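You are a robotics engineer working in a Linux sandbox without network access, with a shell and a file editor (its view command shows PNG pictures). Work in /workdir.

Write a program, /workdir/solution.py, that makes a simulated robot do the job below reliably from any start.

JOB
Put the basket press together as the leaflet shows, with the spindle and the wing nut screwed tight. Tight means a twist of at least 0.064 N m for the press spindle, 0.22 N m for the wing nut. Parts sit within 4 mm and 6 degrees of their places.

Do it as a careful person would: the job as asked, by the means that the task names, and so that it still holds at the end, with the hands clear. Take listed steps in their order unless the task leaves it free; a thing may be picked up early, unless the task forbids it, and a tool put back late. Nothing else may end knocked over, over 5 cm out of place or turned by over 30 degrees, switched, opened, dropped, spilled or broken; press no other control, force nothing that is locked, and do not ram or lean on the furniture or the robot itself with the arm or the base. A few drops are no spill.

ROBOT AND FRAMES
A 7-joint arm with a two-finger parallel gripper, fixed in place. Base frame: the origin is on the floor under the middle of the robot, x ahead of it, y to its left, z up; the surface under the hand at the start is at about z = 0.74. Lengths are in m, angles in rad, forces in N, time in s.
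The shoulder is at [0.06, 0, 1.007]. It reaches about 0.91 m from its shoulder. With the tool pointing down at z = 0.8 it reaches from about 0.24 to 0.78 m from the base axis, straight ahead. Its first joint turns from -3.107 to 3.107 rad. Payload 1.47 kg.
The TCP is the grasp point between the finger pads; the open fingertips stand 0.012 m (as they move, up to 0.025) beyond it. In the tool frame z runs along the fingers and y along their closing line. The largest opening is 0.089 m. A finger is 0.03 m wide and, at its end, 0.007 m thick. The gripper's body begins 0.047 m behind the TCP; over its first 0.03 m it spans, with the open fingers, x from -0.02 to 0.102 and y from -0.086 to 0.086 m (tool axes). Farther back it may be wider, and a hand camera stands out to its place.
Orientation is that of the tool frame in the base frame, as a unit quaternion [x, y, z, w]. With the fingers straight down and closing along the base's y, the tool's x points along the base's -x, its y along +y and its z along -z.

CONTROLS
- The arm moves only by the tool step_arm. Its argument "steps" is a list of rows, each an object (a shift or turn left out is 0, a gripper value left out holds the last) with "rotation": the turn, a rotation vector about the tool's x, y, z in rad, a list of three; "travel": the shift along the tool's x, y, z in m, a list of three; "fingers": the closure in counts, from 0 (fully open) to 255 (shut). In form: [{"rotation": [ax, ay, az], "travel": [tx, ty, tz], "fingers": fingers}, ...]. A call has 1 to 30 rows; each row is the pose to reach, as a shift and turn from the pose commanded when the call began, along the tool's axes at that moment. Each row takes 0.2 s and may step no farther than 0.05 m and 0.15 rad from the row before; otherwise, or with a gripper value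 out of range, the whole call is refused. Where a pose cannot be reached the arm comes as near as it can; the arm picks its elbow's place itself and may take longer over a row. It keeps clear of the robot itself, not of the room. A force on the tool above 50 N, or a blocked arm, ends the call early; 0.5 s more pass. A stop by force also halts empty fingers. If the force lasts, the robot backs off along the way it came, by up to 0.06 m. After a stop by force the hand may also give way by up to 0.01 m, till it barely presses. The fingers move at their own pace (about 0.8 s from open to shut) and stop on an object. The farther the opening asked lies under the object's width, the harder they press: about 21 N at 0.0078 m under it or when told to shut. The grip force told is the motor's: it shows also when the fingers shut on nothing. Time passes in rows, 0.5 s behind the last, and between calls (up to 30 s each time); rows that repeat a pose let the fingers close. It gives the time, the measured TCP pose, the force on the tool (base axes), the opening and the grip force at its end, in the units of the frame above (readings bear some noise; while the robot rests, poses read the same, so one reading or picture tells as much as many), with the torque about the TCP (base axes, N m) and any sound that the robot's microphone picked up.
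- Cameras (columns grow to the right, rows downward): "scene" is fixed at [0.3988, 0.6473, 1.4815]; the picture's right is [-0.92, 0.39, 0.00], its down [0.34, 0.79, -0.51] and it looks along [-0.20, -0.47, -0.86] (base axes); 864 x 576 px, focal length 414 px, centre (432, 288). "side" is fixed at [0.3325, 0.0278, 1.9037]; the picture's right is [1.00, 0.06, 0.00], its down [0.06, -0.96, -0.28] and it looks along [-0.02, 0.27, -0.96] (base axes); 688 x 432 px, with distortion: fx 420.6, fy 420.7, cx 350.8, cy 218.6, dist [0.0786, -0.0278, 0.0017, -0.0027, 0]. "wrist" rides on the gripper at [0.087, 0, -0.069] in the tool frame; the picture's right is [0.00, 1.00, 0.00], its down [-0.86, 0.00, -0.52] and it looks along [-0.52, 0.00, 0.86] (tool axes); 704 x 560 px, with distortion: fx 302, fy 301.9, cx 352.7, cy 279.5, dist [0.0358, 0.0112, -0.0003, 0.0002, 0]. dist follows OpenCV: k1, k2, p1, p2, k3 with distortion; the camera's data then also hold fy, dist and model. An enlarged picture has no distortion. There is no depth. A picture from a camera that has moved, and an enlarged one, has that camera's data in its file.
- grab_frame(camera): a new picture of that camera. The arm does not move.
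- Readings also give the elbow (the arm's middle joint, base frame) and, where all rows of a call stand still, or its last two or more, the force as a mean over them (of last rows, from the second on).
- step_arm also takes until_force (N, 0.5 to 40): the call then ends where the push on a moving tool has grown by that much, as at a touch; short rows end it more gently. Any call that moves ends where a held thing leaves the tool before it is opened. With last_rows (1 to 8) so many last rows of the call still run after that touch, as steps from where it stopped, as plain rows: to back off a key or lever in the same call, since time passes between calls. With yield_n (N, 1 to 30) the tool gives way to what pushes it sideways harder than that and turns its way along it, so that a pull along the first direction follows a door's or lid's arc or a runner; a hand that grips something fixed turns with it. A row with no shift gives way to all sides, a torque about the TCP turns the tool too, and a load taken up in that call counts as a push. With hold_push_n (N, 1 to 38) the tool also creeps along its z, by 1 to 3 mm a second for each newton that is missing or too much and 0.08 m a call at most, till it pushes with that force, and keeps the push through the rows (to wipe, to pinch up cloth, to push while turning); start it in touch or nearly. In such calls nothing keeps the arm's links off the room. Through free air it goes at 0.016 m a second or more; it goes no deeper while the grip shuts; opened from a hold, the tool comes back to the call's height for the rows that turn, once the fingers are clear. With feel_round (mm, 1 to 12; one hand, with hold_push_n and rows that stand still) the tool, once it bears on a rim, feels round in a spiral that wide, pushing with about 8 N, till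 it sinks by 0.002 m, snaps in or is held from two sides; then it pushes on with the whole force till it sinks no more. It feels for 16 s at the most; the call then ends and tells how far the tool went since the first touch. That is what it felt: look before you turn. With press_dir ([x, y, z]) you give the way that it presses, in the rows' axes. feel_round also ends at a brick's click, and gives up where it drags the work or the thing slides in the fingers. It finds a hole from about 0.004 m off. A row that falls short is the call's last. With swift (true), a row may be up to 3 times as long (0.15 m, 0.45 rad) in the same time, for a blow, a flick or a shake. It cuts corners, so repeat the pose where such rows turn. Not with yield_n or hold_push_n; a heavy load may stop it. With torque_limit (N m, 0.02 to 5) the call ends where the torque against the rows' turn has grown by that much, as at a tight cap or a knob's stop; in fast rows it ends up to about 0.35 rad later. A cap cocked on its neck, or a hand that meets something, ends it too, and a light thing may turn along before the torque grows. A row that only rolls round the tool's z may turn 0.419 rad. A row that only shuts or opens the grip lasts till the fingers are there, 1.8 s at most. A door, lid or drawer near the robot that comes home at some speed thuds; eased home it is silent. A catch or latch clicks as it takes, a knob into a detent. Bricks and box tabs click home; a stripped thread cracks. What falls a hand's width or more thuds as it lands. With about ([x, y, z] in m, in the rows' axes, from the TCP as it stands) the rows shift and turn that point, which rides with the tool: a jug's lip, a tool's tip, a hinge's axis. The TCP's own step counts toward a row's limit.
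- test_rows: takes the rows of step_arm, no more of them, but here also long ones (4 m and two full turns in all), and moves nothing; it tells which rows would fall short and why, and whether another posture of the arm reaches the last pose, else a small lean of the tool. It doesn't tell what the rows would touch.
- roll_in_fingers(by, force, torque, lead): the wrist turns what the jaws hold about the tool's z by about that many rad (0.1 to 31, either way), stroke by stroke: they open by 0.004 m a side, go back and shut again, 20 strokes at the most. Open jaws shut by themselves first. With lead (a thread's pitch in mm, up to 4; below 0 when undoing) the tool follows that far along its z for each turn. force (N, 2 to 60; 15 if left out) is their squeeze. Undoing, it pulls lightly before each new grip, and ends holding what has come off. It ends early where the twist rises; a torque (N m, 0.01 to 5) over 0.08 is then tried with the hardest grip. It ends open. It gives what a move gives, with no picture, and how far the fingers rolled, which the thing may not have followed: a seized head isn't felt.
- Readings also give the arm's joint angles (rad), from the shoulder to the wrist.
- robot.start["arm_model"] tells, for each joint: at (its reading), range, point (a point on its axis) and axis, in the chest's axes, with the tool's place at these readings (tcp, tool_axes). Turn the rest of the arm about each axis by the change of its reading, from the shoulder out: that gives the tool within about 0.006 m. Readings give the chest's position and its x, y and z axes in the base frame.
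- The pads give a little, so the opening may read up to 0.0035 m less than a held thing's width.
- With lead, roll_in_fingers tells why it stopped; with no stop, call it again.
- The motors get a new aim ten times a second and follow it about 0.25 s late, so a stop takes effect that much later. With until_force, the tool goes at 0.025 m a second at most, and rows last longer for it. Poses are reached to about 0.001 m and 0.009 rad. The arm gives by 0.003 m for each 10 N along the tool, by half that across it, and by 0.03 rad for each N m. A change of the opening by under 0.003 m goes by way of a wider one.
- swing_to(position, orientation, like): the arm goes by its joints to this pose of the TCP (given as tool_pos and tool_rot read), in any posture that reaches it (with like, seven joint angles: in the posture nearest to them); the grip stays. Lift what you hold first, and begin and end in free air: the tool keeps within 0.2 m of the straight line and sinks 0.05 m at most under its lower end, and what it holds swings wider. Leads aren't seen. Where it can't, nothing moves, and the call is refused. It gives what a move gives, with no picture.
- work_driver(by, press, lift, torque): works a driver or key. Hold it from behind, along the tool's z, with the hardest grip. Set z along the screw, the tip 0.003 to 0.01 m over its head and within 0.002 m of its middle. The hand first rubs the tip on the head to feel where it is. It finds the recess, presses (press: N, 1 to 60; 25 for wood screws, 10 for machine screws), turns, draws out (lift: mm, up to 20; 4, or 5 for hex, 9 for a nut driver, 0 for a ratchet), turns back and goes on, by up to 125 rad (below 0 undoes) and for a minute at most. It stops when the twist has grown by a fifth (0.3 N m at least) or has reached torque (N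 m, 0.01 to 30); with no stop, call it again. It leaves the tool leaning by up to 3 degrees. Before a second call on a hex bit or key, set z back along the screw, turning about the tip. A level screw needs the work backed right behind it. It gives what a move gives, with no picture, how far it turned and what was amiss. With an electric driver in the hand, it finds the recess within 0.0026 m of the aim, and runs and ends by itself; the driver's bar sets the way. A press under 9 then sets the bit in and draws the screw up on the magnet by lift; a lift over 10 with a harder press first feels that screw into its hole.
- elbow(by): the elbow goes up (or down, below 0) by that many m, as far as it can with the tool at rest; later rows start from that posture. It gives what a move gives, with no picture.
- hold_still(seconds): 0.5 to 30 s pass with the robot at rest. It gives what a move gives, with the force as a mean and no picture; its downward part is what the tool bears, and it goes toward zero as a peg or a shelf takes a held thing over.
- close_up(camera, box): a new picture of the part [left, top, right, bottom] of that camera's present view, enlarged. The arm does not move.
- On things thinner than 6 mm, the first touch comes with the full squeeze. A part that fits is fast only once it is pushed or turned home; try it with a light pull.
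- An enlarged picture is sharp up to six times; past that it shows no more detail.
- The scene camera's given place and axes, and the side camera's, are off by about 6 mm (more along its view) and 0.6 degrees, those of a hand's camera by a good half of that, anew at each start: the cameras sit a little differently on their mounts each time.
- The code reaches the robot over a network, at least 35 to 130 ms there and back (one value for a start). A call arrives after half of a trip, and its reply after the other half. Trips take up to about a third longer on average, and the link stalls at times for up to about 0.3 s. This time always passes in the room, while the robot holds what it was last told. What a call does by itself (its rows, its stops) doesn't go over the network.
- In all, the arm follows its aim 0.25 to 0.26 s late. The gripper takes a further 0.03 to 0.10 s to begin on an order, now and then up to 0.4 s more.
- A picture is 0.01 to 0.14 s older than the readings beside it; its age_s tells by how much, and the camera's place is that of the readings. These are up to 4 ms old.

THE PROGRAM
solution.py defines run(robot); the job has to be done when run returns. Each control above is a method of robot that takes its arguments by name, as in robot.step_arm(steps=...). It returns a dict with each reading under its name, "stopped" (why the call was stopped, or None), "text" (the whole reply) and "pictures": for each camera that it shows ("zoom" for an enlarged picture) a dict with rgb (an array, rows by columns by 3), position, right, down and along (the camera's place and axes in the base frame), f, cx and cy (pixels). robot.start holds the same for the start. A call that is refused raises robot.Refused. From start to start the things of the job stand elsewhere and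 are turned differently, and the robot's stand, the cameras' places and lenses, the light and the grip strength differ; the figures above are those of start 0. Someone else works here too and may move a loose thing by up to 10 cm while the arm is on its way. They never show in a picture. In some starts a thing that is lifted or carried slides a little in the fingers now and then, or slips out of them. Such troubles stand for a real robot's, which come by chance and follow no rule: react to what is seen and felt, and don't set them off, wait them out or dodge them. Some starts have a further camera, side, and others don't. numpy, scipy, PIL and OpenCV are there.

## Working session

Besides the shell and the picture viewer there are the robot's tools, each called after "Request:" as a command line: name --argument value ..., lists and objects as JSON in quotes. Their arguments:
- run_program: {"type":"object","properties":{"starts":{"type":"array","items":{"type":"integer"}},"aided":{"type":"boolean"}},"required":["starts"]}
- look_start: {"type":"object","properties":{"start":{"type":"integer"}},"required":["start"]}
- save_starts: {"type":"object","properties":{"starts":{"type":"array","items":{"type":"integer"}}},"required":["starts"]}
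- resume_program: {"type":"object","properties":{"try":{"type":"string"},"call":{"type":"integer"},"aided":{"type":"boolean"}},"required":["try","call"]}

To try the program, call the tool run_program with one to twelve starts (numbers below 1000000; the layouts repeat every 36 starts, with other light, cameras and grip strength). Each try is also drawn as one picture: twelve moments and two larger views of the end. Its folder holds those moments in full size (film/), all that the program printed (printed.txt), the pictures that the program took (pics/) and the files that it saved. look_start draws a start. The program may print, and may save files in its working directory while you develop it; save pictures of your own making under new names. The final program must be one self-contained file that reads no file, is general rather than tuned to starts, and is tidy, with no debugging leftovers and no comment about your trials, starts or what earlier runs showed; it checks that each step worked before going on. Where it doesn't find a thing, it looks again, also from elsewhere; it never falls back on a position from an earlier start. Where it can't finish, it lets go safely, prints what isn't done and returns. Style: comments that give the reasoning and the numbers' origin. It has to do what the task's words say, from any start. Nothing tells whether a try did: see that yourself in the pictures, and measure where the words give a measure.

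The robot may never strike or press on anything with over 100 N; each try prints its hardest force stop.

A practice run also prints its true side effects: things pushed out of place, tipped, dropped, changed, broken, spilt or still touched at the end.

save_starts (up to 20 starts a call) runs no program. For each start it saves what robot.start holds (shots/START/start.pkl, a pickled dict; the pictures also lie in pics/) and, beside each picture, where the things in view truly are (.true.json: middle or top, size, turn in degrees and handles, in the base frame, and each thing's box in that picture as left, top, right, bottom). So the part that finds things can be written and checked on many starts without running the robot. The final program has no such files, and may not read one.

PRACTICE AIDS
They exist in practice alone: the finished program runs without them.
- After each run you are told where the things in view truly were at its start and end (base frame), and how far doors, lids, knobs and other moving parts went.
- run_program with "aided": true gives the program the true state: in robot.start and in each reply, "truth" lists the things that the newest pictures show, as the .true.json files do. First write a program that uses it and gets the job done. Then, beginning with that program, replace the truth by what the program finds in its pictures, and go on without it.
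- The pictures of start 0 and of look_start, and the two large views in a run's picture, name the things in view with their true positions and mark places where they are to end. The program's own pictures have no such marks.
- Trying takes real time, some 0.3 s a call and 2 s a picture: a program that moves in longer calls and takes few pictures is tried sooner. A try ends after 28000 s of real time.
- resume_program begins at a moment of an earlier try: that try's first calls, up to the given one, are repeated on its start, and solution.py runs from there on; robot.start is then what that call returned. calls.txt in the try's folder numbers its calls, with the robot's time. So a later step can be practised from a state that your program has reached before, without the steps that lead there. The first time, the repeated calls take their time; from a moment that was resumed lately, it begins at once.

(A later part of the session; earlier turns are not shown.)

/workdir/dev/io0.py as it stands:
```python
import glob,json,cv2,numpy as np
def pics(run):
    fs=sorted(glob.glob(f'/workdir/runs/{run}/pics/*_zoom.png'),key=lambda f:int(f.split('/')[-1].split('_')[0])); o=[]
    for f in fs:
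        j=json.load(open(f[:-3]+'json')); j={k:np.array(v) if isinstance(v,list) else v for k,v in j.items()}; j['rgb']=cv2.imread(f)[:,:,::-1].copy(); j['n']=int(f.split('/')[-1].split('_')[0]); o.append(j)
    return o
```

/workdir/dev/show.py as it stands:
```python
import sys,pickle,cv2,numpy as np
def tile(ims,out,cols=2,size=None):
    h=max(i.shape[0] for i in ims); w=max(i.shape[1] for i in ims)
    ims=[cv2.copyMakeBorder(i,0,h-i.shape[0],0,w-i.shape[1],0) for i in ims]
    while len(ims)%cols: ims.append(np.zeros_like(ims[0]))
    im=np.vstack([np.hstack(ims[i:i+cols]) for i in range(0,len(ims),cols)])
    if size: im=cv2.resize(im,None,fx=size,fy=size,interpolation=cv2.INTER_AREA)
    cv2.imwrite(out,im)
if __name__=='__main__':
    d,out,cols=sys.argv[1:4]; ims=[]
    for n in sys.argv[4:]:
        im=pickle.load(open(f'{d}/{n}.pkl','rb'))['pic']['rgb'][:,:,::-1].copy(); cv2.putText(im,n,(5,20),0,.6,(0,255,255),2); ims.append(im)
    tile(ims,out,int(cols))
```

```bash
cd /workdir/dev/src; cat 80_press.py; cat ../devtail.py ../x9.py ../build.py
```

```text
# ---------------------------------------------------------------------------
# The leaflet's steps. Each tells whether it is done, and is called again till it is.
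# ---------------------------------------------------------------------------

HUB_TOP = FLOOR + DISC.height + FOLLOWER.height
SPINDLE_TOP = SPINDLE_HOME + SPINDLE_LENGTH
NUT_HOME = HUB_TOP + 2 * BLOCK.height + WASHER.height
# The room that the press will take up.
PRESS = (tube(0.069, 0, FLOOR + STAVE_TOP) + HOOP.solids.at(upright((FLOOR + STAVE_SHOULDER) * UP, PI / 2))
         + tube(BLOCK.radius, 0, NUT_HOME) + tube(BORE, 0, SPINDLE_TOP))
# Some 40 to 50 % more than the task asks for, since a twist is read with a noise of 0.02 N m.
SPINDLE_TWIST, NUT_TWIST = 0.1, 0.31


class Job(Worker):
    def __init__(self, robot):
        super().__init__(robot)
        self.fitted = []               # the parts of the steps that are done

    def survey(self):
        arm, bench = self.arm, self.bench
        # The wrist may begin turned far round: unwind it high above the table.
        expect(arm.lift(max(0.01, 1.15 - arm.pose[2, 3])))
        expect(arm.unwind())
        arm.raise_elbow()

        views, first = [], polar(arm.pose[:3, 3])[1]
        for heading in (first, 0.4, -0.4, 1.2, -1.2):
            views.append(self.overview(0.42, heading, 1.27))
            bench.tint = np.median(views[-1].image[:300, :, 1:], (0, 1))
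            if bench.spot(bench.pan, views[-1:]):
                break
        else:
            raise GiveUp('the pan is nowhere to be seen')
        centre, heading = bench.pan.pose[:3, 3] + FLOOR * UP, polar(bench.pan.pose[:3, 3])[1]
        views += [self.overview(0.5, heading + 0.7), self.overview(0.56, heading), self.overview(0.58, heading - 0.55)]
        views += [self.view_from(centre, roll, 0.0, 0.46) for roll in (-1.6, 1.6)]
        self.calibrate(views)

        for distance, aside in [(0.4, -0.9), (0.4, 1.0), (0.68, 0.45), (0.68, -0.35), (0.3, 0.0), (None, None)]:
            missing = [thing for thing in bench.things if thing.base is None and not thing.known
                       and not bench.spot(thing, views)]
            if not missing:
                break
            if distance is None:
                raise GiveUp('not found: ' + ', '.join(thing.name for thing in missing))
            views.append(self.overview(distance, heading + aside))
        bench.map_room(views)
        # Now that it is known where the hand may go, views from as near as the work will be.
        self.calibrate(views + [self.view_from(centre, roll, 0.3, 0.31) for roll in (2.2, 0.0)])
        return True

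    def calibrate(self, views):
        self.bench.take_tint(views)
        error = self.bench.calibrate(views)
        if error is None:
            raise Mishap("the pictures of the pan don't agree")
        self.arm.error = error

    def draw_pan_near(self):
        """The parts go in from straight above, which the arm can do up to 0.635 m from its first axis.

        A pan that stands farther off is drawn in by its ring of sockets, with the fingers as a hook.
        """
        arm, bench, pan = self.arm, self.bench, self.bench.pan
        distance, heading = polar(pan.pose[:3, 3])
        if distance < 0.635:
            return True
        others = bench.solids(pan)
        aside = max((0, 0.2, -0.2, 0.4, -0.4), key=lambda aside: others.gap(
            PAN.solids.at(shifted(pan.pose, (0.625 - distance) / np.cos(aside) * level(heading + aside))), 0.015))
        opening, play = 0.03, 0.034            # fingers so far open meet the ring so far from its middle
        back = -level(heading + aside)
        inside = hand_pose(apply(pan.pose, (FLOOR + 0.005 + fingertip(opening)) * UP), heading + aside)
        arm.fingers(opening)
        self.travel(shifted(inside, 0.1 * UP))
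        if self.track(pan, arm.look()):
            expect(arm.line(inside, until_force=6))
            stopped = arm.line(shifted(inside, (play + (distance - 0.622) / np.cos(aside)) * back), pace=0.004, until_force=30)
            log('dragged', stopped, arm.reply['wrist_force'])  #dev
            pan.put(shifted(pan.pose, max(0, (arm.pose - inside)[:3, 3] @ back - play) * back))
            arm.line(shifted(arm.pose, -0.012 * back))
            self.withdraw(pan)
        self.find(pan)
        return False

    def clear_behind(self):
        """The arm can't reach over the finished press for a far part, so such parts are fetched while the pan is empty."""
        bench = self.bench
        if self.held:
            return self.set_down([])
        for thing in [bench.hoop, bench.follower, *bench.blocks, bench.washer, bench.nut]:
            later = Plan(bench, thing, *(part for part in bench.things if part.shape in GRIPS))
            later.kit += PRESS.at(bench.pan.pose)
            if not later.can_take(Goal(None, thing.pose)):
                with contextlib.suppress(GiveUp):      # if it can't be moved, it may yet be got when its turn comes
                    self.pick_for(thing, [spot for spot in free_spots(bench, thing) if later.can_take(spot)])
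                    return False
        return True

    def stack(self, thing, z, top, short=0.0):
        """Put a round part on the press's axis, with its underside at z; from top on down it is guided."""
        return self.fit(thing, [Goal(self.bench.pan, upright(z * UP, yaw), top - z, short) for yaw in ALL_ROUND])

    def next_of(self, things):
        """Of these like parts, the one to go on with: that in the hand or on the pan, else the nearest.

        A fallen stave waits till the rack has room for the hand to stand it up.
        """
        left = [thing for thing in things if thing not in self.fitted]
        return min(left, key=lambda thing: (thing is not self.held, apart(thing.pose, self.bench.pan.pose) > 0.1,
                                            thing.shape in FALLEN, polar(thing.pose[:3, 3])[0]))

    def fit_disc(self):
        return self.stack(self.bench.disc, FLOOR, SOCKET_TOP)

    def fit_stave(self):
        """From the far side round to the near one, so that only the last has to go in between two."""
        bench, stave = self.bench, self.next_of(self.bench.staves)
        sockets = [socket_pose(k) for k in range(12)
                   if all(apart(socket_pose(k), other.seat) > 0.01 for other in self.fitted)]
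        socket = max(sockets, key=lambda seat: polar(apply(bench.pan.pose, seat[:3, 3]))[0])
        return self.fit(stave, [Goal(bench.pan, socket @ spin(yaw), SOCKET_TOP - FLOOR) for yaw in (0, PI)])

    def fit_hoop(self):
        """It rests on the staves' shoulders, with its ears square to the spout."""
        seats = [upright((FLOOR + STAVE_SHOULDER) * UP, yaw) for yaw in (PI / 2, -PI / 2)]
        return self.fit(self.bench.hoop, [Goal(self.bench.pan, seat, STAVE_TOP - STAVE_SHOULDER) for seat in seats])

    def fit_follower(self):
        return self.stack(self.bench.follower, FLOOR + DISC.height, FLOOR + STAVE_TOP)

    def fit_spindle(self):
        return self.stack(self.bench.spindle, SPINDLE_LOOSE, HUB_TOP)

    def screw_spindle(self):
        arm, pan, spindle = self.arm, self.bench.pan, self.bench.spindle
        here = Goal(pan, spindle.seat)
        leg = Plan(self.bench, spindle).best(here, grips_at((0, 0), ALL_ROUND, 0.016, 0.14, [0.0]), [here])
        if not leg:
            raise GiveUp("the hand can't get at the spindle from straight above")
        self.take(spindle, leg[0])
        start = arm.pose[2, 3]
        arm.call('roll_in_fingers', by=31, force=15, torque=SPINDLE_TWIST, lead=1000 * PITCH)
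        tight = 'torque asked' in arm.reply['text']
        log('rolled', 1000 * (arm.pose[2, 3] - start), arm.reply['text'].split('chest axes')[-1][50:].replace('\n', ' '), arm.reply['stopped'])  #dev
        sunk = max(SPINDLE_HOME, spindle.seat[2, 3] + arm.pose[2, 3] - start)
        spindle.put(pose((SPINDLE_HOME if tight else sunk) * UP), pan)
        self.withdraw(spindle)
        expect(arm.unwind())
        return self.seated(spindle) and tight

    def fit_lower_block(self):
        """The spindle's top would meet the palm, so this block slides down its last 16 mm by itself."""
        return self.stack(self.next_of(self.bench.blocks), HUB_TOP, SPINDLE_TOP, 0.016)

    def fit_upper_block(self):
        return self.stack(self.next_of(self.bench.blocks), HUB_TOP + BLOCK.height, SPINDLE_TOP)

    def fit_washer(self):
        return self.stack(self.bench.washer, HUB_TOP + 2 * BLOCK.height, SPINDLE_TOP)

    def fit_nut(self):
        return self.stack(self.bench.nut, NUT_LOOSE, SPINDLE_TOP)

    def screw_nut(self):
        """By half turns, from a quarter turn to one side of the arm to as much to the other."""
        arm, pan, nut = self.arm, self.bench.pan, self.bench.nut
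        grips = grips_at((0, 0), [0, PI], 0.030, 0.005, [0.0], play=0.01)
        snug = tight = False
        for _ in range(30):
            grip = min(grips, key=lambda grip: abs(wrap(roll_of(nut.pose @ grip.seat) - 0.9)))
            T = shifted(nut.pose @ grip.seat, (self.passing(nut, grip) + 0.004) * UP)
            if apart(T, arm.pose) > 0.005 or lean_of(arm.pose) < PI - 0.05:
                arm.fingers(grip.opening)
                self.travel(T)
            expect(arm.roll(roll_of(arm.pose) - roll_of(T)))
            T, support = self.measure(nut, [self.look_at(nut, pan)], turns=0.7)
            if support > SURE:
                nut.put(upright((T[2, 3] - TABLE) * UP, yaw_of(T) - yaw_of(pan.pose)), pan)
            if tight:
                return nut.seat[2, 3] < NUT_HOME + 0.003
            self.grasp(nut, grip)
            start = roll_of(arm.pose)
            if snug:
                tight = self.tighten(NUT_TWIST)
            else:
                snug = bool(arm.roll(start + PI / 2, PITCH, pace=0.14, torque_limit=0.5 * NUT_TWIST))
            turned = start - roll_of(arm.pose)
            log('stroke', snug, tight, turned, 1000 * nut.seat[2, 3], arm.reply['wrist_force'], arm.reply['moment'], 1000 * arm.width)  #dev
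            nut.put(shifted(nut.seat @ spin(-turned), -PITCH * turned / (2 * PI) * UP), pan)
            arm.fingers(grip.opening)
            self.withdraw(nut, 0.01)
        raise GiveUp("the wing nut doesn't come tight")

    def tighten(self, twist):
        """Turn on in small steps till the hand, at rest, holds this twist. Tells whether it came to that."""
        arm = self.arm
        while roll_of(arm.pose) > -PI / 2:
            expect(arm.roll(0.07, PITCH, pace=0.04))
            log('twist', roll_of(arm.pose), arm.reply['moment'], arm.reply['wrist_force'], 1000 * arm.width)  #dev
            if arm.reply['moment'][2] > twist:
                for _ in range(3): arm.call('hold_still', seconds=0.5); log('held', arm.reply['moment'])  #dev
                return True
        return False

    def inspect(self):
        """With the hand clear, see from two sides that all that shows of the press is still in place."""
        bench = self.bench
        centre = apply(bench.pan.pose, HUB_TOP * UP)
        self.withdraw(bench.nut)
        self.arm.fingers(OPEN)
        views = [self.view_from(centre, roll, 0.0, 0.3) for roll in (1.2, -1.2)]
        self.track(bench.pan, views[-1])
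        for thing in bench.within(bench.pan):
            T, support = refine(thing.shape, thing.pose, views, bench.solids(thing), SEATED_PLAY)
            log('end', thing.name, support, 1000 * (T - thing.pose)[:3, 3], np.degrees(rotvec(T @ inverse(thing.pose))))  #dev
            # The disc is hidden by now, and of the others little shows.
            if thing is not bench.disc and (support < SURE / 2 or not close(T, thing.pose, 0.004, 0.1)):
                raise GiveUp(f'the {thing.name} seems to have left its place')
        return True

    def steps(self):
        return [('finding the parts', self.survey), ('the pan', self.draw_pan_near),
                ('fetching far parts', self.clear_behind), ('the drain disc', self.fit_disc),
                *[(f'stave {k + 1}', self.fit_stave) for k in range(12)], ('the hoop', self.fit_hoop),
                ('the follower', self.fit_follower), ('the spindle', self.fit_spindle),
                ('tightening the spindle', self.screw_spindle), ('the lower block', self.fit_lower_block),
                ('the upper block', self.fit_upper_block), ('the washer', self.fit_washer),
                ('the wing nut', self.fit_nut), ('tightening the wing nut', self.screw_nut),
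                ('the last look', self.inspect)]

    def work(self):
        steps = self.steps()
        try:
            while steps:
                self.done = len(self.steps()) - len(steps)  #dev
                if self.done < SKIP: steps.pop(0); continue  #dev
                self.persist(*steps[0])
                self.fitted = self.bench.within(self.bench.pan)
                steps.pop(0)
            print('The press is put together.')
        except GiveUp as reason:
            self.leave()
            print(f'Stopped: {reason}. Not done: ' + ', '.join(name for name, _ in steps) + '.')


def run(robot):
    robot = Counted(robot)  #dev
    job = Job(robot)  #dev
    if resumed(job): return  #dev
    return job.work()  #dev
    Job(robot).work()


import pickle, base64, zlib, time
np.set_printoptions(precision=3, suppress=True, linewidth=200)
CALLS = [RESUME_CALL]
import sys
LOG = sys.stdout if 'pics' in globals() else open('log.txt', 'w')
class Counted:
    def __init__(s, robot): s._r = robot; s.start = robot.start; s.Refused = robot.Refused; Counted.last = robot.start
    def __getattr__(s, name):
        def call(**kw):
            r = getattr(s._r, name)(**kw); CALLS[0] += 1
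            if 'tool_pos' in r: Counted.last = r
            if 'fell short' in r['text'] or 'falls short' in r['text'] or 'ound' in r['text'].split('\n')[-1] or (r.get('stopped') and not ('until_force' in kw or 'torque_limit' in kw)): log('!!', name, [l for l in r['text'].split('\n') if not l.startswith(('t:', 'tool_', 'wrist_f', 'moment', 'grip', 'joint', 'elbow', 'chest'))])
            return r
        return call
def log(*a):
    print(f'[{CALLS[0]} {Counted.last["t"]:.0f}]', *[f'{x:.2f}' if isinstance(x, (float, np.floating)) else np.round(x, 3 if np.abs(x).max() < 3.2 else 1) if isinstance(x, (np.ndarray,)) else x for x in a], flush=True, file=LOG)
def ref(job, t): return None if t is None else 'arm' if t is job.arm else job.bench.things.index(t)
def deref(job, i): return None if i is None else job.arm if i == 'arm' else job.bench.things[i]
def mark(name, job, goal=None):
    b = job.bench
    st = dict(things=[(t.seat, ref(job, t.base), t.depth) for t in b.things], fallen={i: FALLEN.index(t.shape) for i, t in enumerate(b.things) if t.shape in FALLEN}, fitted=[ref(job, t) for t in job.fitted], tint=b.tint, table=b.table.astype('f2'), room=np.minimum(b.room, .12).astype('f2'), error=job.arm.error, bias=job.arm.bias,
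              pivot=job.arm.pivot, held=ref(job, job.held), grip=job.grip and tuple(job.grip), goal=goal and (ref(job, goal.base), *goal[1:]), meant=job.goal and (ref(job, job.goal.base), *job.goal[1:]), extra={k: getattr(job, k) for k in EXTRA if hasattr(job, k)})
    open(f'state_{CALLS[0]}.z', 'wb').write(zlib.compress(pickle.dumps(st)))
    if name != 'mouth': log('==', name, 'q', np.array(Counted.last['joint angles']).round(1))
EXTRA = ['tries', 'done']
SKIP = 0
def load(job, blob):
    st = pickle.loads(zlib.decompress(blob)); b = job.bench
    for t, (seat, base, *d) in zip(b.things, st['things']): t.put(seat, deref(job, base), *(d or [t.depth if t.base is deref(job, base) else 0]))
    job.fitted = [deref(job, i) for i in st['fitted']] if 'fitted' in st else b.within(b.pan)
    for i, k in st.get("fallen", {}).items(): b.things[i].shape = FALLEN[k]
    b.tint, b.table, b.room = st['tint'], st['table'].astype(float), st['room'].astype(float)
    job.arm.error, job.arm.bias, job.arm.pivot = st['error'], st['bias'], st['pivot']
    job.held = deref(job, st['held']); job.grip = st['grip'] and Grip(*st['grip'])
    m = st.get('meant') or st['goal']; job.goal = Goal(deref(job, m[0]), *m[1:]) if m else Goal(b.pan, np.eye(4))
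    for k, v in st['extra'].items(): setattr(job, k, v)
    return st['goal'] and Goal(deref(job, st['goal'][0]), *st['goal'][1:])
def resumed(job):
    goal = load(job, base64.b64decode(RESUME)) if RESUME else None
    global SKIP
    SKIP = getattr(job, 'done', 0)
    if 'experiment' in globals():
        experiment(job, goal); return True

def experiment(job, goal):
    rng = np.random.default_rng(int(abs(job.arm.pose[:3, 3]).sum() * 1e5) + SEED)
    b, arm = job.bench, job.arm
    rest = [b.hoop, b.follower, b.spindle, *b.blocks, b.washer, b.nut]
    victims = [b.staves[k] for k in rng.choice(12, NSTAVES, replace=False)] + [rest[k] for k in rng.choice(7, NREST, replace=False)] + [b.disc] * (rng.random() < PDISC)
    step, travel, armed = arm.step, job.travel, [False]
    def travel2(T):
        armed[0] = job.held in victims and job.goal.base is b.pan
        try: return travel(T)
        finally: armed[0] = False
    def step2(rows, **how):
        if not armed[0]: return step(rows, **how)
        armed[0] = False; thing = job.held; victims.remove(thing)
        k = rng.integers(len(rows)); rows = rows[:k + 5]
        steps = [dict(travel=row[:3, 3].tolist(), rotation=rotvec(row).tolist()) for row in rows]
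        steps[k]['fingers'] = int(255 * (1 - (job.grip.width + 0.006) / OPEN))
        at = arm.pose @ rows[k] @ thing.seat
        arm.call('step_arm', steps=steps)
        arm.lift(0.02); arm.fingers(job.grip.width - 0.012)
        log('DROP', thing.name, k, at[:3, 3], 'from pan', apart(at, b.pan.pose))
        raise Mishap('dropped on purpose')
    arm.step, job.travel = step2, travel2
    steps = job.steps()[:-2]
    for n, (name, fn) in enumerate(steps):
        job.done = n
        if n < SKIP: continue
        if n > 2 and not victims: break
        try:
            job.persist(name, fn); job.fitted = b.within(b.pan)
        except GiveUp as why:
            log('LOST', name, why); print('LOST', name, why)
            if not name.startswith('stave'): return
            st = job.held or next((s for s in b.staves if s.base is None), None) or job.next_of(b.staves)
            job.leave(); job.held = None; arm.pivot = np.zeros(3)
            b.staves.remove(st); st.put(upright((5, 5, TABLE)))
SEED, NSTAVES, NREST, PDISC = 0, 3, 3, 0.3
"""build.py final | dev [RUN CALL] [x=experiment.py]"""
import sys,glob,base64,re
src=''.join(open(f).read() for f in sorted(glob.glob('/workdir/dev/src/*.py')))
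a=[x for x in sys.argv[1:] if not x.startswith('x=')]; xs=[x[2:] for x in sys.argv if x.startswith('x=')]
if a[0]=='final': src=''.join(l for l in src.splitlines(True) if not l.rstrip().endswith('#dev'))
else:
    blob=base64.b64encode(open(f'/workdir/runs/{a[1]}/state_{a[2]}.z','rb').read()).decode() if len(a)>1 else ''
    src+=f'\nRESUME={blob!r}\nRESUME_CALL={a[2] if len(a)>1 else 0}\n'+open('/workdir/dev/devtail.py').read()+''.join(open('/workdir/dev/'+x).read() for x in xs)
compile(src,'solution.py','exec'); open('/workdir/solution.py','w').write(src); print(len(src.splitlines()),'lines')
```

```bash
cd /workdir; cat dev/lib.py dev/stats.py dev/ed.py; ls runs | tail -16; for s in 192 193 194 195 196 197; do echo "=== $s"; grep -E "DROP|LOST|MISHAP|found|aslant" runs/039_start$s/log.txt | cut -c1-170 | awk '!/aslant/ || $5>0.42' | head -40; done
```

```text
import glob
for _f in sorted(glob.glob('/workdir/dev/src/*.py')): exec(compile(open(_f).read(),_f,'exec'))
from io0 import pics
from truth import truth
from show import tile
import pickle,time
np.set_printoptions(precision=4,suppress=True,linewidth=200)
def overlay(pic,view,items,scale=1.5,others=None,hand=False):
    im=cv2.resize(pic['rgb'][:,:,::-1],None,fx=scale,fy=scale,interpolation=cv2.INTER_CUBIC)
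    if hand:
        c,_=cv2.findContours(cv2.resize(view.mask(view.hand,0).astype('u1'),im.shape[1::-1]),cv2.RETR_LIST,cv2.CHAIN_APPROX_NONE); cv2.drawContours(im,c,-1,(255,255,0),1)
    for sh,T in items:
        e=seen_edges(sh,T,view,Solids() if others is None else others)
        if len(e):
            for u in (view.pixels(apply(T,e[:,:3]))+.5)*scale-.5: cv2.circle(im,tuple((u*16).round().astype(int)),18,(0,255,0),-1,16,4)
    return im
def pk(d,n): return pickle.load(open(f'/workdir/runs/{d}/{n}.pkl','rb'))
RESUME='';RESUME_CALL=0
exec(open('/workdir/dev/devtail.py').read())
class Fake:
    def __init__(s,T=None):
        T=hand_pose((.4,0,1.15),0) if T is None else T
        s.start=dict(tool_pos=T[:3,3],tool_rot=Rotation.from_matrix(T[:3,:3]).as_quat(),gripper_width=.089,t=0)
Counted.last={'t':0}
def state(run,call):
    job=Job(Fake()); goal=load(job,open(f'/workdir/runs/{run}/state_{call}.z','rb').read()); return job,goal
def by_call(run):
    calls=[int(l.split()[0]) for l in open(f'/workdir/runs/{run}/calls.txt') if 'close_up' in l]
    fs=sorted(glob.glob(f'/workdir/runs/{run}/pics/*_zoom.png'),key=lambda f:int(f.split('/')[-1].split('_')[0]))
    return dict(zip(calls,fs))
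def pic(f):
    import json
    j=json.load(open(f[:-3]+'json')); j={k:np.array(v) if isinstance(v,list) else v for k,v in j.items()}; j['rgb']=cv2.imread(f)[:,:,::-1].copy(); return j
def show(items,cols=3,sc=0.7):
    ims=[]
    for run,calls in items:
        m=by_call(run)
        for c in calls:
            im=cv2.imread(m[c]); cv2.putText(im,f'{run[4:]} {c}',(5,30),0,0.8,(0,255,255),2); ims.append(im)
    tile(ims,'/workdir/dev/a.jpg',cols,sc)
def log(*a): pass
import sys,glob,re,numpy as np,collections
S=collections.defaultdict(list)
for d in sorted(sum((glob.glob(f'/workdir/runs/{r}_start*') for r in sys.argv[1:]),[])):
    last=False
    for l in open(d+'/log.txt'):
        if 'the last look' in l: last=True
        m=re.match(r'\[(\d+) (\d+)\] (in hand|measure|track) (.*?) (-?\d\.\d\d) \[(.*?)\] (?:\[(.*?)\])?',l)
        if m:
            p=np.array(m[6].split(),float); r=np.array((m[7] or '0').split(),float)
            S[('end ' if last else '')+m[3]+' '+m[4]].append((float(m[5]),np.hypot(*p[:2]),p[2] if len(p)>2 else 0,abs(r).max()))
for k,v in sorted(S.items()):
    v=np.array(v); print(f'{k:24}{len(v):4} sup',np.sort(v[:,0])[:4],np.median(v[:,0]).round(2),'xy',np.sort(v[:,1])[-2:].round(1),'z',v[:,2].min().round(1),v[:,2].max().round(1),'rot',v[:,3].max().round(1))
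def sub(f,a,b):
    s=open('/workdir/dev/src/'+f).read(); assert s.count(a)==1,(f,a,s.count(a)); open('/workdir/dev/src/'+f,'w').write(s.replace(a,b))
036_start190
036_start191
037_start181
038_start181
039_start192
039_start193
039_start194
039_start195
039_start196
039_start197
039_start198
039_start199
039_start200
039_start201
039_start202
039_start203
=== 192
[123 226] DROP stave 16 [0.537 0.261 0.927] from pan 0.01
[123 226] MISHAP stave 5 dropped on purpose 0.00 [0.571 0.224 1.021] [0.0, -0.6, 0.0]
[146 268] aslant 0.01 0.77 -0.00 [0.49  0.263 0.803] [11.6 13.9 -0. ] 1.17
[146 268] aslant 0.01 0.77 -0.00 [0.49  0.263 0.803] [11.6 13.9  0. ] 1.17
[146 268] aslant 0.01 0.77 -0.00 [0.49  0.263 0.803] [11.6 13.9  0. ] 1.17
[146 268] aslant 0.01 0.77 -0.00 [0.49  0.263 0.803] [11.6 13.9 -0. ] 1.17
[146 268] aslant 0.01 0.77 -0.00 [0.49  0.263 0.803] [11.6 13.9  0. ] 1.17
[146 268] found stave [0.49  0.263 0.803] 1.17 0.01
[178 351] DROP stave 11 [0.52  0.264 0.905] from pan 0.01
[178 351] MISHAP stave 5 dropped on purpose 0.00 [0.571 0.225 1.021] [0.6, 0.2, -0.9]
[191 367] found stave [0.277 0.176 0.74 ] -2.97 0.01
[222 425] DROP stave 7 [0.269 0.42  0.901] from pan 0.30
[222 425] MISHAP stave 6 dropped on purpose 0.00 [0.355 0.4   0.993] [0.5, 0.4, 0.0]
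[240 459] aslant 0.01 0.75 -0.00 [0.269 0.435 0.772] [-45.1  31.6  -0. ] 0.58
[240 459] aslant 0.01 0.50 -0.00 [0.267 0.437 0.768] [-6.4 27.3 -0. ] 0.38
[240 459] aslant 0.01 0.43 -0.01 [0.268 0.443 0.751] [ 7.1  4.3 -0. ] 0.28
[240 459] aslant 0.01 0.50 -0.00 [0.267 0.437 0.768] [-6.  27.4 -0. ] 0.38
[240 459] aslant 0.02 0.75 -0.00 [0.263 0.445 0.769] [36.9 30.4 -0. ] 0.16
[240 459] aslant 0.02 0.75 -0.00 [0.263 0.445 0.769] [36.9 30.4  0. ] 0.16
[240 459] aslant 0.02 0.75 -0.00 [0.263 0.445 0.769] [36.9 30.4 -0. ] 0.16
[240 459] aslant 0.02 0.75 -0.00 [0.263 0.445 0.769] [36.9 30.3  0. ] 0.16
[240 459] found stave [0.263 0.445 0.769] 0.16 0.02
[244 497] MISHAP stave 6 stopped in row 4: the force on the tool changed by as much as was asked 30.40 [0.251 0.404 0.863] [0.0, -0.2, -0.9]
[379 740] aslant 0.01 0.74 -0.00 [0.275 0.442 0.761] [-4.  22.8 -0. ] 0.36
[379 740] aslant 0.01 0.74 -0.00 [0.275 0.442 0.761] [-4.2 22.8 -0. ] 0.36
[379 740] aslant 0.01 0.74 -0.00 [0.275 0.442 0.761] [-3.7 22.7  0. ] 0.36
[379 740] aslant 0.01 0.74 -0.00 [0.275 0.442 0.761] [-4.  22.8 -0. ] 0.36
[379 740] aslant 0.01 0.74 -0.00 [0.275 0.442 0.761] [-3.7 22.6  0. ] 0.36
[379 740] aslant 0.02 0.43 0.00 [0.274 0.449 0.766] [41.2 18.4 -0. ] 0.26
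[379 740] found stave [0.275 0.442 0.761] 0.36 0.01
[379 740] MISHAP stave 11 the stave has moved 88.80 [0.31  0.446 0.986] [0.7, -0.3, 0.2]
[436 855] MISHAP stave 12 the stave doesn't go down 22.00 [0.285 0.271 0.847] [1.6, 0.3, 5.9]
[499 948] DROP follower 7 [0.635 0.191 0.93 ] from pan 0.13
[499 948] MISHAP the follower dropped on purpose 29.80 [0.548 0.258 1.03 ] [0.5, -0.7, -0.2]
[505 954] found follower [0.859 0.071 0.74 ] 0.00 0.07
[573 1157] DROP block 1 [0.573 0.036 0.807] from pan 0.24
[573 1157] MISHAP the lower block dropped on purpose 40.20 [0.571 0.102 0.936] [-0.8, -0.5, 0.4]
[579 1163] found block [0.576 0.03  0.74 ] 0.00 0.02
[647 1264] DROP wing nut 3 [0.609 0.015 0.801] from pan 0.27
[647 1264] MISHAP the wing nut dropped on purpose 18.20 [0.599 0.092 0.93 ] [-0.2, -0.5, -0.1]
=== 193
[29 56] DROP drain disc 8 [ 0.472 -0.45   0.841] from pan 0.22
[29 56] MISHAP the drain disc dropped on purpose 16.40 [ 0.45  -0.335  0.895] [-0.5, 0.2, -0.1]
[35 61] found drain disc [ 0.472 -0.47   0.74 ] 0.00 0.02
[104 172] DROP stave 13 [ 0.503 -0.175  0.903] from pan 0.06
[104 172] MISHAP stave 3 dropped on purpose 0.00 [ 0.511 -0.283  1.026] [-0.2, -0.2, -0.8]
[117 186] found stave [ 0.636 -0.151  0.74 ] 0.72 0.01
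[165 277] DROP stave 14 [ 0.503 -0.063  0.9  ] from pan 0.17
[165 277] MISHAP stave 5 dropped on purpose 0.10 [ 0.501 -0.172  1.02 ] [0.1, 0.8, -0.5]
[183 311] aslant 0.11 0.71 0.00 [ 0.499 -0.055  0.741] [-0.01   0.065 -0.   ] 0.57
[183 311] aslant 0.11 0.71 0.00 [ 0.499 -0.055  0.741] [-0.01   0.065 -0.   ] 0.57
[183 311] found stave [ 0.499 -0.055  0.741] 0.57 0.11
[214 395] DROP stave 10 [ 0.518 -0.178  0.93 ] from pan 0.06
[214 395] MISHAP stave 6 dropped on purpose 0.00 [ 0.514 -0.176  1.021] [-0.2, -0.1, -0.6]
[227 411] found stave [0.483 0.01  0.74 ] -1.32 0.01
[311 560] found stave [ 0.536 -0.105  0.74 ] -0.61 0.02
[311 560] MISHAP stave 10 the stave has moved 89.00 [0.403 0.061 1.139] [-0.7, -0.3, -0.3]
[557 1028] DROP block 16 [ 0.51  -0.366  0.936] from pan 0.14
[557 1028] MISHAP the upper block dropped on purpose 40.40 [ 0.492 -0.274  1.05 ] [0.0, 0.7, 0.4]
[563 1032] found block [ 0.514 -0.367  0.74 ] 0.00 0.02
[597 1083] DROP washer 2 [ 0.344 -0.489  0.801] from pan 0.29
[597 1083] MISHAP the washer dropped on purpose 25.70 [ 0.403 -0.419  0.91 ] [-1.1, 0.2, -0.2]
[603 1088] found washer [ 0.341 -0.497  0.74 ] 0.00 0.01
[634 1134] DROP wing nut 2 [ 0.428 -0.403  0.835] from pan 0.18
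[634 1134] MISHAP the wing nut dropped on purpose 18.30 [ 0.442 -0.372  0.982] [0.1, 0.4, 0.0]
[640 1141] found wing nut [ 0.428 -0.403  0.74 ] 0.32 0.04
=== 194
[24 44] found drain disc [0.924 0.065 0.74 ] 0.00 0.02
[24 44] MISHAP the drain disc the drain disc has moved 89.00 [0.72  0.053 1.141] [0.1, -0.1, 0.0]
[132 227] DROP stave 16 [0.459 0.329 0.916] from pan 0.08
[132 227] MISHAP stave 5 dropped on purpose 0.00 [0.479 0.314 1.024] [0.2, -0.7, -0.3]
[155 267] aslant 0.11 0.62 0.00 [0.456 0.33  0.786] [1.581 0.971 0.   ] 0.50
[155 267] found stave [0.456 0.33  0.786] 0.50 0.11
[258 472] DROP stave 19 [0.439 0.272 0.93 ] from pan 0.06
[258 472] MISHAP stave 10 dropped on purpose 0.00 [0.474 0.2   1.022] [0.5, 0.4, 0.5]
[271 488] found stave [0.342 0.26  0.74 ] 0.66 0.02
[300 543] DROP stave 9 [0.35  0.38  0.841] from pan 0.19
[300 543] MISHAP stave 11 dropped on purpose 0.00 [0.395 0.319 1.01 ] [0.1, -0.3, 0.0]
[308 551] found stave [0.34  0.388 0.74 ] -1.17 0.11
[456 862] DROP block 11 [0.503 0.234 1.   ] from pan 0.02
[456 862] MISHAP the lower block dropped on purpose 39.80 [0.497 0.255 1.045] [-0.2, 0.4, -0.7]
[479 894] LOST the lower block the block is nowhere to be seen
=== 195
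[67 113] DROP stave 1 [0.304 0.399 0.833] from pan 0.26
[67 113] MISHAP stave 1 dropped on purpose 0.00 [0.346 0.329 0.937] [0.4, -0.1, 0.8]
[85 146] aslant 0.11 0.43 -0.01 [0.267 0.403 0.778] [ 6.4 -4.5  0. ] 2.57
[85 146] aslant 0.01 0.47 -0.01 [0.297 0.397 0.758] [-3.8 -4.7 -0. ] -0.52
[85 146] aslant 0.02 0.46 -0.01 [0.296 0.381 0.76 ] [ 7.2 20.6 -0. ] 2.58
[85 146] aslant 0.02 0.44 -0.01 [0.29  0.41  0.806] [  3.7 -21.7  -0. ] 2.61
[89 176] aslant 0.02 0.44 -0.02 [0.769 0.212 0.731] [30.9  9.6 -0. ] 2.04
[93 207] LOST stave 1 the stave is nowhere to be seen
[180 383] DROP stave 18 [0.498 0.433 0.903] from pan 0.11
[180 383] MISHAP stave 6 dropped on purpose 0.10 [0.538 0.405 1.024] [0.0, -0.7, -0.4]
[193 399] found stave [0.444 0.386 0.74 ] 1.02 0.01
[224 455] DROP stave 7 [0.418 0.438 0.9  ] from pan 0.17
[224 455] MISHAP stave 7 dropped on purpose 0.00 [0.499 0.388 1.023] [-0.6, -0.5, 0.2]
[232 463] found stave [0.495 0.478 0.74 ] -2.60 0.01
[342 651] MISHAP stave 11 the stave doesn't go down 22.20 [0.314 0.416 0.832] [-0.1, 0.2, 5.5]
[355 658] MISHAP stave 11 the stave and its place don't keep still 22.20 [0.298 0.388 0.866] [-0.3, 0.4, 0.1]
[367 684] MISHAP stave 11 the stave doesn't go down 22.20 [0.289 0.378 0.831] [0.3, -1.2, 7.2]
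[381 694] MISHAP stave 11 the stave doesn't go down 22.20 [0.277 0.366 0.83 ] [-0.6, -0.4, 5.9]
[395 705] MISHAP stave 11 the stave doesn't go down 22.20 [0.266 0.352 0.83 ] [-0.4, 0.8, 7.2]
[408 711] MISHAP stave 11 the stave and its place don't keep still 22.20 [0.241 0.328 0.865] [1.2, 1.5, -0.4]
[419 723] found rack [0.208 0.385 0.74 ] 2.06 0.03
[427 738] found rack [0.205 0.383 0.74 ] 2.06 0.03
[433 748] found rack [0.204 0.382 0.74 ] 2.06 0.03
[439 759] found rack [0.204 0.381 0.74 ] 2.05 0.03
[463 848] LOST stave 11 the rack is nowhere to be seen
[566 1175] LOST stave 12 the rack is nowhere to be seen
[645 1546] DROP follower 12 [0.565 0.343 0.93 ] from pan 0.01
[645 1546] MISHAP the follower dropped on purpose 30.50 [0.556 0.345 1.03 ] [0.3, -0.4, 0.2]
[702 1714] DROP block 6 [0.429 0.288 0.926] from pan 0.14
[702 1714] MISHAP the lower block dropped on purpose 40.00 [0.502 0.324 1.043] [1.0, 0.4, -1.4]
[708 1719] found block [0.428 0.29  0.74 ] 0.00 0.02
[778 1830] DROP wing nut 2 [0.548 0.12  0.82 ] from pan 0.23
[778 1830] MISHAP the wing nut dropped on purpose 18.50 [0.562 0.196 0.961] [0.6, 0.7, 0.2]
[784 1836] found wing nut [0.546 0.112 0.74 ] 2.32 0.04
=== 196
[83 156] DROP stave 25 [ 0.57  -0.183  0.899] from pan 0.08
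[83 156] MISHAP stave 3 dropped on purpose 0.00 [ 0.579 -0.234  1.025] [-0.2, -0.6, 0.5]
[96 174] found stave [ 0.507 -0.034  0.74 ] 2.17 0.01
[108 197] DROP stave 13 [ 0.564 -0.215  0.924] from pan 0.05
[108 197] MISHAP stave 3 dropped on purpose 0.00 [ 0.578 -0.235  1.024] [-0.4, 0.8, -0.7]
[132 242] aslant 0.01 0.53 -0.01 [ 0.53  -0.271  0.793] [ 7.1 12.9  0. ] 1.08
[132 242] aslant 0.01 0.54 -0.01 [ 0.53  -0.27   0.789] [7.1 5.4 0. ] 1.09
[132 242] aslant 0.01 0.65 -0.00 [ 0.531 -0.277  0.802] [-6.5 13.1  0. ] 1.12
[132 242] aslant 0.01 0.52 -0.01 [ 0.53  -0.271  0.793] [ 7.1 13.1 -0. ] 1.08
[132 242] aslant 0.01 0.65 -0.00 [ 0.531 -0.277  0.802] [-6.5 13.   0. ] 1.12
[132 242] found stave [ 0.531 -0.277  0.802] 1.12 0.01
[132 242] LOST stave 3 the stave stands where the hand can't take it
[166 339] MISHAP stave 5 stopped in row 6: the force on the tool changed by as much as was asked 11.90 [ 0.518 -0.304  0.892] [-0.2, -0.3, 0.4]
[172 348] MISHAP stave 5 stopped in row 6: the force on the tool changed by as much as was asked 11.90 [ 0.519 -0.303  0.893] [0.7, 0.0, 0.0]
[178 357] MISHAP stave 5 stopped in row 6: the force on the tool changed by as much as was asked 11.90 [ 0.521 -0.306  0.892] [-1.0, -0.1, 1.7]
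[203 399] MISHAP stave 5 stopped in row 7: the force on the tool changed by as much as was asked 11.80 [ 0.519 -0.306  0.891] [0.4, -0.1, 2.3]
[209 408] MISHAP stave 5 stopped in row 6: the force on the tool changed by as much as was asked 11.80 [ 0.519 -0.307  0.891] [0.4, -0.1, 2.6]
[215 417] MISHAP stave 5 stopped in row 7: the force on the tool changed by as much as was asked 11.80 [ 0.519 -0.305  0.893] [0.0, -0.3, -0.6]
[247 466] MISHAP stave 5 the stave doesn't go down 12.10 [ 0.52  -0.304  0.884] [0.7, -2.4, 7.8]
[258 480] MISHAP stave 5 the stave doesn't go down 12.10 [ 0.52  -0.304  0.884] [-0.5, -0.9, 7.8]
[284 533] MISHAP stave 6 stopped in row 6: the force on the tool changed by as much as was asked 12.20 [ 0.571 -0.203  0.893] [0.3, 0.5, 0.6]
[290 542] MISHAP stave 6 stopped in row 6: the force on the tool changed by as much as was asked 12.20 [ 0.569 -0.206  0.893] [-0.3, 0.4, 0.4]
[296 551] MISHAP stave 6 stopped in row 6: the force on the tool changed by as much as was asked 12.20 [ 0.569 -0.205  0.894] [0.7, 0.9, 0.2]
[321 592] MISHAP stave 6 stopped in row 6: the force on the tool changed by as much as was asked 12.20 [ 0.57  -0.206  0.892] [0.0, -0.5, 0.0]
[327 600] MISHAP stave 6 stopped in row 6: the force on the tool changed by as much as was asked 12.20 [ 0.57  -0.204  0.893] [-1.1, 0.6, 0.1]
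[333 610] MISHAP stave 6 stopped in row 7: the force on the tool changed by as much as was asked 12.20 [ 0.57  -0.202  0.893] [-0.5, 0.4, 1.5]
[358 650] MISHAP stave 6 stopped in row 6: the force on the tool changed by as much as was asked 12.10 [ 0.569 -0.204  0.892] [-0.5, -0.2, 1.2]
[364 659] MISHAP stave 6 stopped in row 6: the force on the tool changed by as much as was asked 12.10 [ 0.57  -0.203  0.894] [-0.5, 1.1, 1.3]
[370 668] MISHAP stave 6 stopped in row 7: the force on the tool changed by as much as was asked 12.10 [ 0.569 -0.204  0.894] [0.0, 0.1, 1.1]
[395 708] MISHAP stave 6 stopped in row 6: the force on the tool changed by as much as was asked 12.40 [ 0.57  -0.203  0.891] [0.1, 0.1, 1.5]
[401 717] MISHAP stave 6 stopped in row 6: the force on the tool changed by as much as was asked 12.40 [ 0.571 -0.204  0.891] [0.7, 0.8, 1.5]
[401 717] LOST stave 6 too many mishaps with stave 6
[425 761] DROP stave 11 [0.496 0.003 0.869] from pan 0.25
[425 761] MISHAP stave 7 dropped on purpose 0.10 [ 0.528 -0.057  0.963] [0.1, 0.1, -0.5]
[443 794] aslant 0.01 0.69 -0.00 [0.559 0.045 0.75 ] [  3.3 -14.9   0. ] 2.33
[443 794] aslant 0.01 0.69 -0.00 [0.559 0.045 0.75 ] [  3.6 -14.9   0. ] 2.33
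[443 794] aslant 0.01 0.69 -0.00 [0.559 0.045 0.75 ] [  3.7 -15.    0. ] 2.33
[443 794] aslant 0.01 0.69 -0.00 [0.559 0.045 0.75 ] [  3.1 -14.9  -0. ] 2.33
[443 794] aslant 0.01 0.69 -0.00 [0.559 0.045 0.75 ] [  3.5 -14.9   0. ] 2.33
[443 794] found stave [0.559 0.045 0.75 ] 2.33 0.01
=== 197
[44 81] DROP stave 3 [0.207 0.39  0.844] from pan 0.17
[44 81] MISHAP stave 1 dropped on purpose 0.10 [0.231 0.369 0.937] [0.8, 0.6, -0.7]
[52 88] found stave [0.229 0.295 0.74 ] 2.17 0.01
[225 393] DROP stave 6 [0.233 0.544 0.869] from pan 0.26
[225 393] MISHAP stave 10 dropped on purpose 0.00 [0.292 0.464 0.968] [-0.6, -0.4, 0.5]
[233 400] found stave [0.262 0.622 0.74 ] -1.90 0.01
[245 424] DROP stave 20 [0.361 0.267 0.93 ] from pan 0.06
[245 424] MISHAP stave 10 dropped on purpose 0.10 [0.356 0.269 1.024] [-0.9, 0.0, 0.0]
[276 519] LOST stave 10 the stave is nowhere to be seen
[288 542] found stave [0.228 0.297 0.74 ] 2.14 0.01
[444 795] DROP spindle 11 [0.487 0.257 0.93 ] from pan 0.14
[444 795] MISHAP the spindle dropped on purpose 4.30 [0.392 0.318 1.116] [-0.3, -0.6, 0.9]
[454 806] found spindle [0.724 0.389 0.74 ] -1.28 0.02
[454 806] LOST the spindle the spindle stands where the hand can't take it
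```

```bash
cd /workdir; for s in 192 196 198 199 200 201 202 203; do echo "=== $s"; grep -E "DROP|LOST|MISHAP|found" runs/039_start$s/log.txt | grep -v "on purpose" | cut -c1-130 | awk '{k=$3 $4 $5 $6 $7 $8; if (k!=p) print; p=k}' | tail -n $([ $s -lt 198 ] && echo 8 || echo 22); done
```

```text
=== 192
[379 740] MISHAP stave 11 the stave has moved 88.80 [0.31  0.446 0.986] [0.7, -0.3, 0.2]
[436 855] MISHAP stave 12 the stave doesn't go down 22.00 [0.285 0.271 0.847] [1.6, 0.3, 5.9]
[499 948] DROP follower 7 [0.635 0.191 0.93 ] from pan 0.13
[505 954] found follower [0.859 0.071 0.74 ] 0.00 0.07
[573 1157] DROP block 1 [0.573 0.036 0.807] from pan 0.24
[579 1163] found block [0.576 0.03  0.74 ] 0.00 0.02
[647 1264] DROP wing nut 3 [0.609 0.015 0.801] from pan 0.27
[665 1294] LOST the wing nut the wing nut is nowhere to be seen
=== 196
[1067 1724] found rack [0.296 0.022 0.739] 1.64 0.03
[1068 1760] MISHAP stave 12 stopped in row 27: the force on the tool passed its limit at 56 N (the readings are from after the sto
[1123 1830] found rack [0.268 0.039 0.74 ] 1.74 0.03
[1124 1866] MISHAP stave 12 stopped in row 27: the force on the tool passed its limit at 62 N (the readings are from after the sto
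[1124 1866] LOST stave 12 too many mishaps with stave 12
[1141 1892] DROP hoop 12 [ 0.546 -0.214  0.93 ] from pan 0.04
[1158 1915] MISHAP the hoop the fingers missed the hoop 32.40 [ 0.521 -0.152  0.894] [0.4, 0.0, 0.9]
[1286 2051] LOST the hoop too many mishaps with the hoop
=== 198
[156 274] DROP stave 16 [0.53  0.245 0.9  ] from pan 0.03
[187 374] LOST stave 7 the stave is nowhere to be seen
[220 451] DROP stave 6 [0.359 0.378 0.87 ] from pan 0.24
[230 462] found stave [0.355 0.376 0.74 ] 1.70 0.11
[242 484] DROP stave 5 [0.246 0.435 0.899] from pan 0.37
[268 590] LOST stave 9 the stave is nowhere to be seen
[274 631] MISHAP stave 10 stopped in row 2: the force on the tool changed by as much as was asked 30.00 [0.247 0.436 0.887] [-0.9,
[365 699] LOST stave 10 too many mishaps with stave 10
[371 706] MISHAP stave 11 stopped in row 2: the force on the tool changed by as much as was asked 30.20 [0.247 0.437 0.903] [-0.2,
[514 893] found follower [0.558 0.246 0.816] 0.01 0.07
[534 933] found pan [0.558 0.244 0.74 ] 2.39 0.07
[563 983] found follower [0.557 0.246 0.815] 0.01 0.07
[604 1055] found follower [0.558 0.246 0.814] 0.01 0.07
[643 1127] found follower [0.559 0.246 0.816] -0.00 0.07
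[684 1198] found follower [0.558 0.245 0.814] 0.01 0.07
[760 1337] found follower [0.559 0.246 0.815] 0.01 0.07
[802 1410] found follower [0.557 0.246 0.814] 0.01 0.07
[844 1485] found follower [0.56  0.247 0.817] -0.00 0.07
[884 1555] found follower [0.558 0.246 0.814] 0.01 0.07
[915 1611] MISHAP the follower stopped in row 4: the force on the tool changed by as much as was asked 60.40 [0.569 0.233 0.904] [
[930 1628] LOST the follower too many mishaps with the follower
=== 199
[754 1143] found follower [0.504 0.052 0.74 ] 0.00 0.07
[754 1143] MISHAP the follower the follower has moved 88.80 [0.505 0.053 1.141] [-0.8, -0.1, -0.7]
[763 1153] found follower [0.504 0.052 0.74 ] 0.00 0.07
[763 1153] MISHAP the follower the follower has moved 88.60 [0.504 0.051 1.141] [0.9, 0.0, 0.3]
[772 1163] found follower [0.503 0.051 0.74 ] 0.00 0.07
[772 1163] MISHAP the follower the follower has moved 89.10 [0.505 0.05  1.142] [0.0, 0.5, -0.6]
[781 1173] found follower [0.503 0.05  0.74 ] 0.00 0.07
[781 1173] MISHAP the follower the follower has moved 88.60 [0.501 0.05  1.142] [-0.7, 0.2, 0.3]
[788 1182] MISHAP the follower stopped in row 3: the force on the tool changed by as much as was asked 60.00 [0.507 0.053 0.844] [
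[797 1191] found follower [0.504 0.051 0.74 ] 0.00 0.07
[797 1191] MISHAP the follower the follower has moved 89.00 [0.505 0.052 1.14 ] [-0.9, -0.8, 0.1]
[806 1201] found follower [0.502 0.05  0.74 ] 0.00 0.07
[806 1201] MISHAP the follower the follower has moved 88.80 [0.504 0.053 1.14 ] [-0.1, 0.5, 0.5]
[815 1210] found follower [0.504 0.052 0.74 ] 0.00 0.07
[815 1210] MISHAP the follower the follower has moved 88.60 [0.502 0.05  1.143] [0.6, 0.2, 0.0]
[824 1220] found follower [0.504 0.051 0.74 ] 0.00 0.07
[824 1220] MISHAP the follower the follower has moved 88.80 [0.502 0.053 1.142] [-0.1, -0.2, 0.2]
[831 1229] MISHAP the follower stopped in row 3: the force on the tool changed by as much as was asked 60.70 [0.506 0.051 0.844] [
[840 1236] found follower [0.503 0.051 0.74 ] 0.00 0.07
[840 1236] MISHAP the follower the follower has moved 88.80 [0.506 0.049 1.139] [0.6, 0.6, 0.0]
[847 1245] MISHAP the follower stopped in row 3: the force on the tool changed by as much as was asked 60.20 [0.504 0.053 0.844] [
[847 1245] LOST the follower too many mishaps with the follower
=== 200
[30 57] DROP drain disc 11 [0.587 0.158 0.841] from pan 0.12
[36 62] found drain disc [0.607 0.099 0.74 ] 0.00 0.02
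[83 136] DROP stave 14 [0.424 0.33  0.9  ] from pan 0.13
[91 143] found stave [0.418 0.329 0.74 ] 0.91 0.11
[141 237] DROP stave 15 [0.402 0.391 0.9  ] from pan 0.18
[149 245] found stave [0.399 0.393 0.74 ] 0.87 0.11
[294 496] DROP stave 15 [0.4   0.349 0.889] from pan 0.16
[302 504] found stave [0.429 0.401 0.74 ] -2.08 0.02
[384 631] DROP follower 5 [0.714 0.202 0.908] from pan 0.19
[390 636] found follower [0.742 0.211 0.74 ] 0.00 0.07
[458 834] found block [0.672 0.135 0.74 ] 0.00 0.02
[458 834] MISHAP the lower block the block has moved 88.60 [0.627 0.132 1.139] [0.5, -0.5, 0.5]
[473 854] DROP block 8 [0.613 0.2   0.964] from pan 0.10
[500 899] LOST the lower block the block is nowhere to be seen
=== 201
[27 56] MISHAP the drain disc the fingers missed the drain disc 45.90 [0.829 0.056 0.772] [0.0, -0.1, 0.5]
[36 65] found drain disc [0.785 0.109 0.74 ] 0.00 0.02
[36 65] MISHAP the drain disc the drain disc has moved 88.90 [0.718 0.051 1.137] [0.8, 0.9, -0.5]
[50 84] DROP drain disc 6 [0.654 0.171 0.838] from pan 0.18
[56 90] found drain disc [0.664 0.171 0.74 ] 0.00 0.02
[85 133] DROP stave 1 [0.266 0.281 0.836] from pan 0.22
[111 240] LOST stave 1 the stave is nowhere to be seen
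[164 364] DROP stave 1 [0.158 0.364 0.831] from pan 0.35
[190 472] LOST stave 4 the stave is nowhere to be seen
[316 733] DROP stave 18 [0.417 0.251 0.93 ] from pan 0.07
[338 797] found stave [0.41  0.258 0.791] 0.65 0.11
[338 797] LOST stave 11 the stave stands where the hand can't take it
[372 884] DROP hoop 23 [0.49  0.235 0.93 ] from pan 0.03
[389 907] MISHAP the hoop the fingers missed the hoop 31.60 [0.407 0.26  0.903] [-0.5, 0.5, 0.0]
[519 1037] LOST the hoop too many mishaps with the hoop
=== 202
[68 123] DROP stave 16 [0.634 0.341 0.93 ] from pan 0.05
[95 194] found stave [0.629 0.334 0.786] 1.79 0.11
[95 194] LOST stave 2 the stave stands where the hand can't take it
[115 255] MISHAP stave 3 the stave doesn't go down 12.10 [0.648 0.329 0.882] [0.2, -1.0, 7.5]
[276 548] DROP stave 19 [0.527 0.418 0.902] from pan 0.11
[289 564] found stave [0.438 0.376 0.74 ] 0.47 0.02
[301 587] DROP stave 4 [0.372 0.443 0.9  ] from pan 0.24
[319 620] found stave [0.571 0.34  0.807] 0.28 0.01
[319 620] LOST stave 6 the stave stands where the hand can't take it
[509 1006] LOST the follower the follower is nowhere to be seen
=== 203
[49 87] DROP stave 23 [0.559 0.066 0.844] from pan 0.06
[62 103] found stave [0.664 0.057 0.74 ] 1.56 0.01
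[93 156] DROP stave 9 [0.558 0.052 0.93 ] from pan 0.06
[106 169] found stave [0.663 0.231 0.74 ] -2.02 0.01
[137 222] DROP stave 11 [0.538 0.178 0.87 ] from pan 0.14
[163 331] LOST stave 3 the stave is nowhere to be seen
[183 393] found stave [0.663 0.231 0.739] -2.02 0.01
[183 393] MISHAP stave 4 the stave has moved 88.50 [0.588 0.114 0.986] [0.3, 0.8, -0.9]
[353 723] MISHAP stave 12 stopped in row 3: the force on the tool changed by as much as was asked 32.00 [0.663 0.23  0.796] [-0.9,
[444 805] LOST stave 12 too many mishaps with stave 12
[496 880] DROP spindle 2 [ 0.477 -0.299  0.822] from pan 0.35
[506 890] found spindle [ 0.503 -0.192  0.74 ] -1.84 0.02
[520 917] MISHAP the spindle stopped in row 3: the force on the tool changed by as much as was asked 15.70 [ 0.668 -0.131  0.786] 
[625 1153] DROP block 12 [0.52  0.045 1.   ] from pan 0.02
[642 1174] MISHAP the upper block the fingers missed the block 70.20 [0.504 0.047 0.932] [-0.6, 0.5, 0.2]
[763 1294] LOST the upper block too many mishaps with the upper block
```

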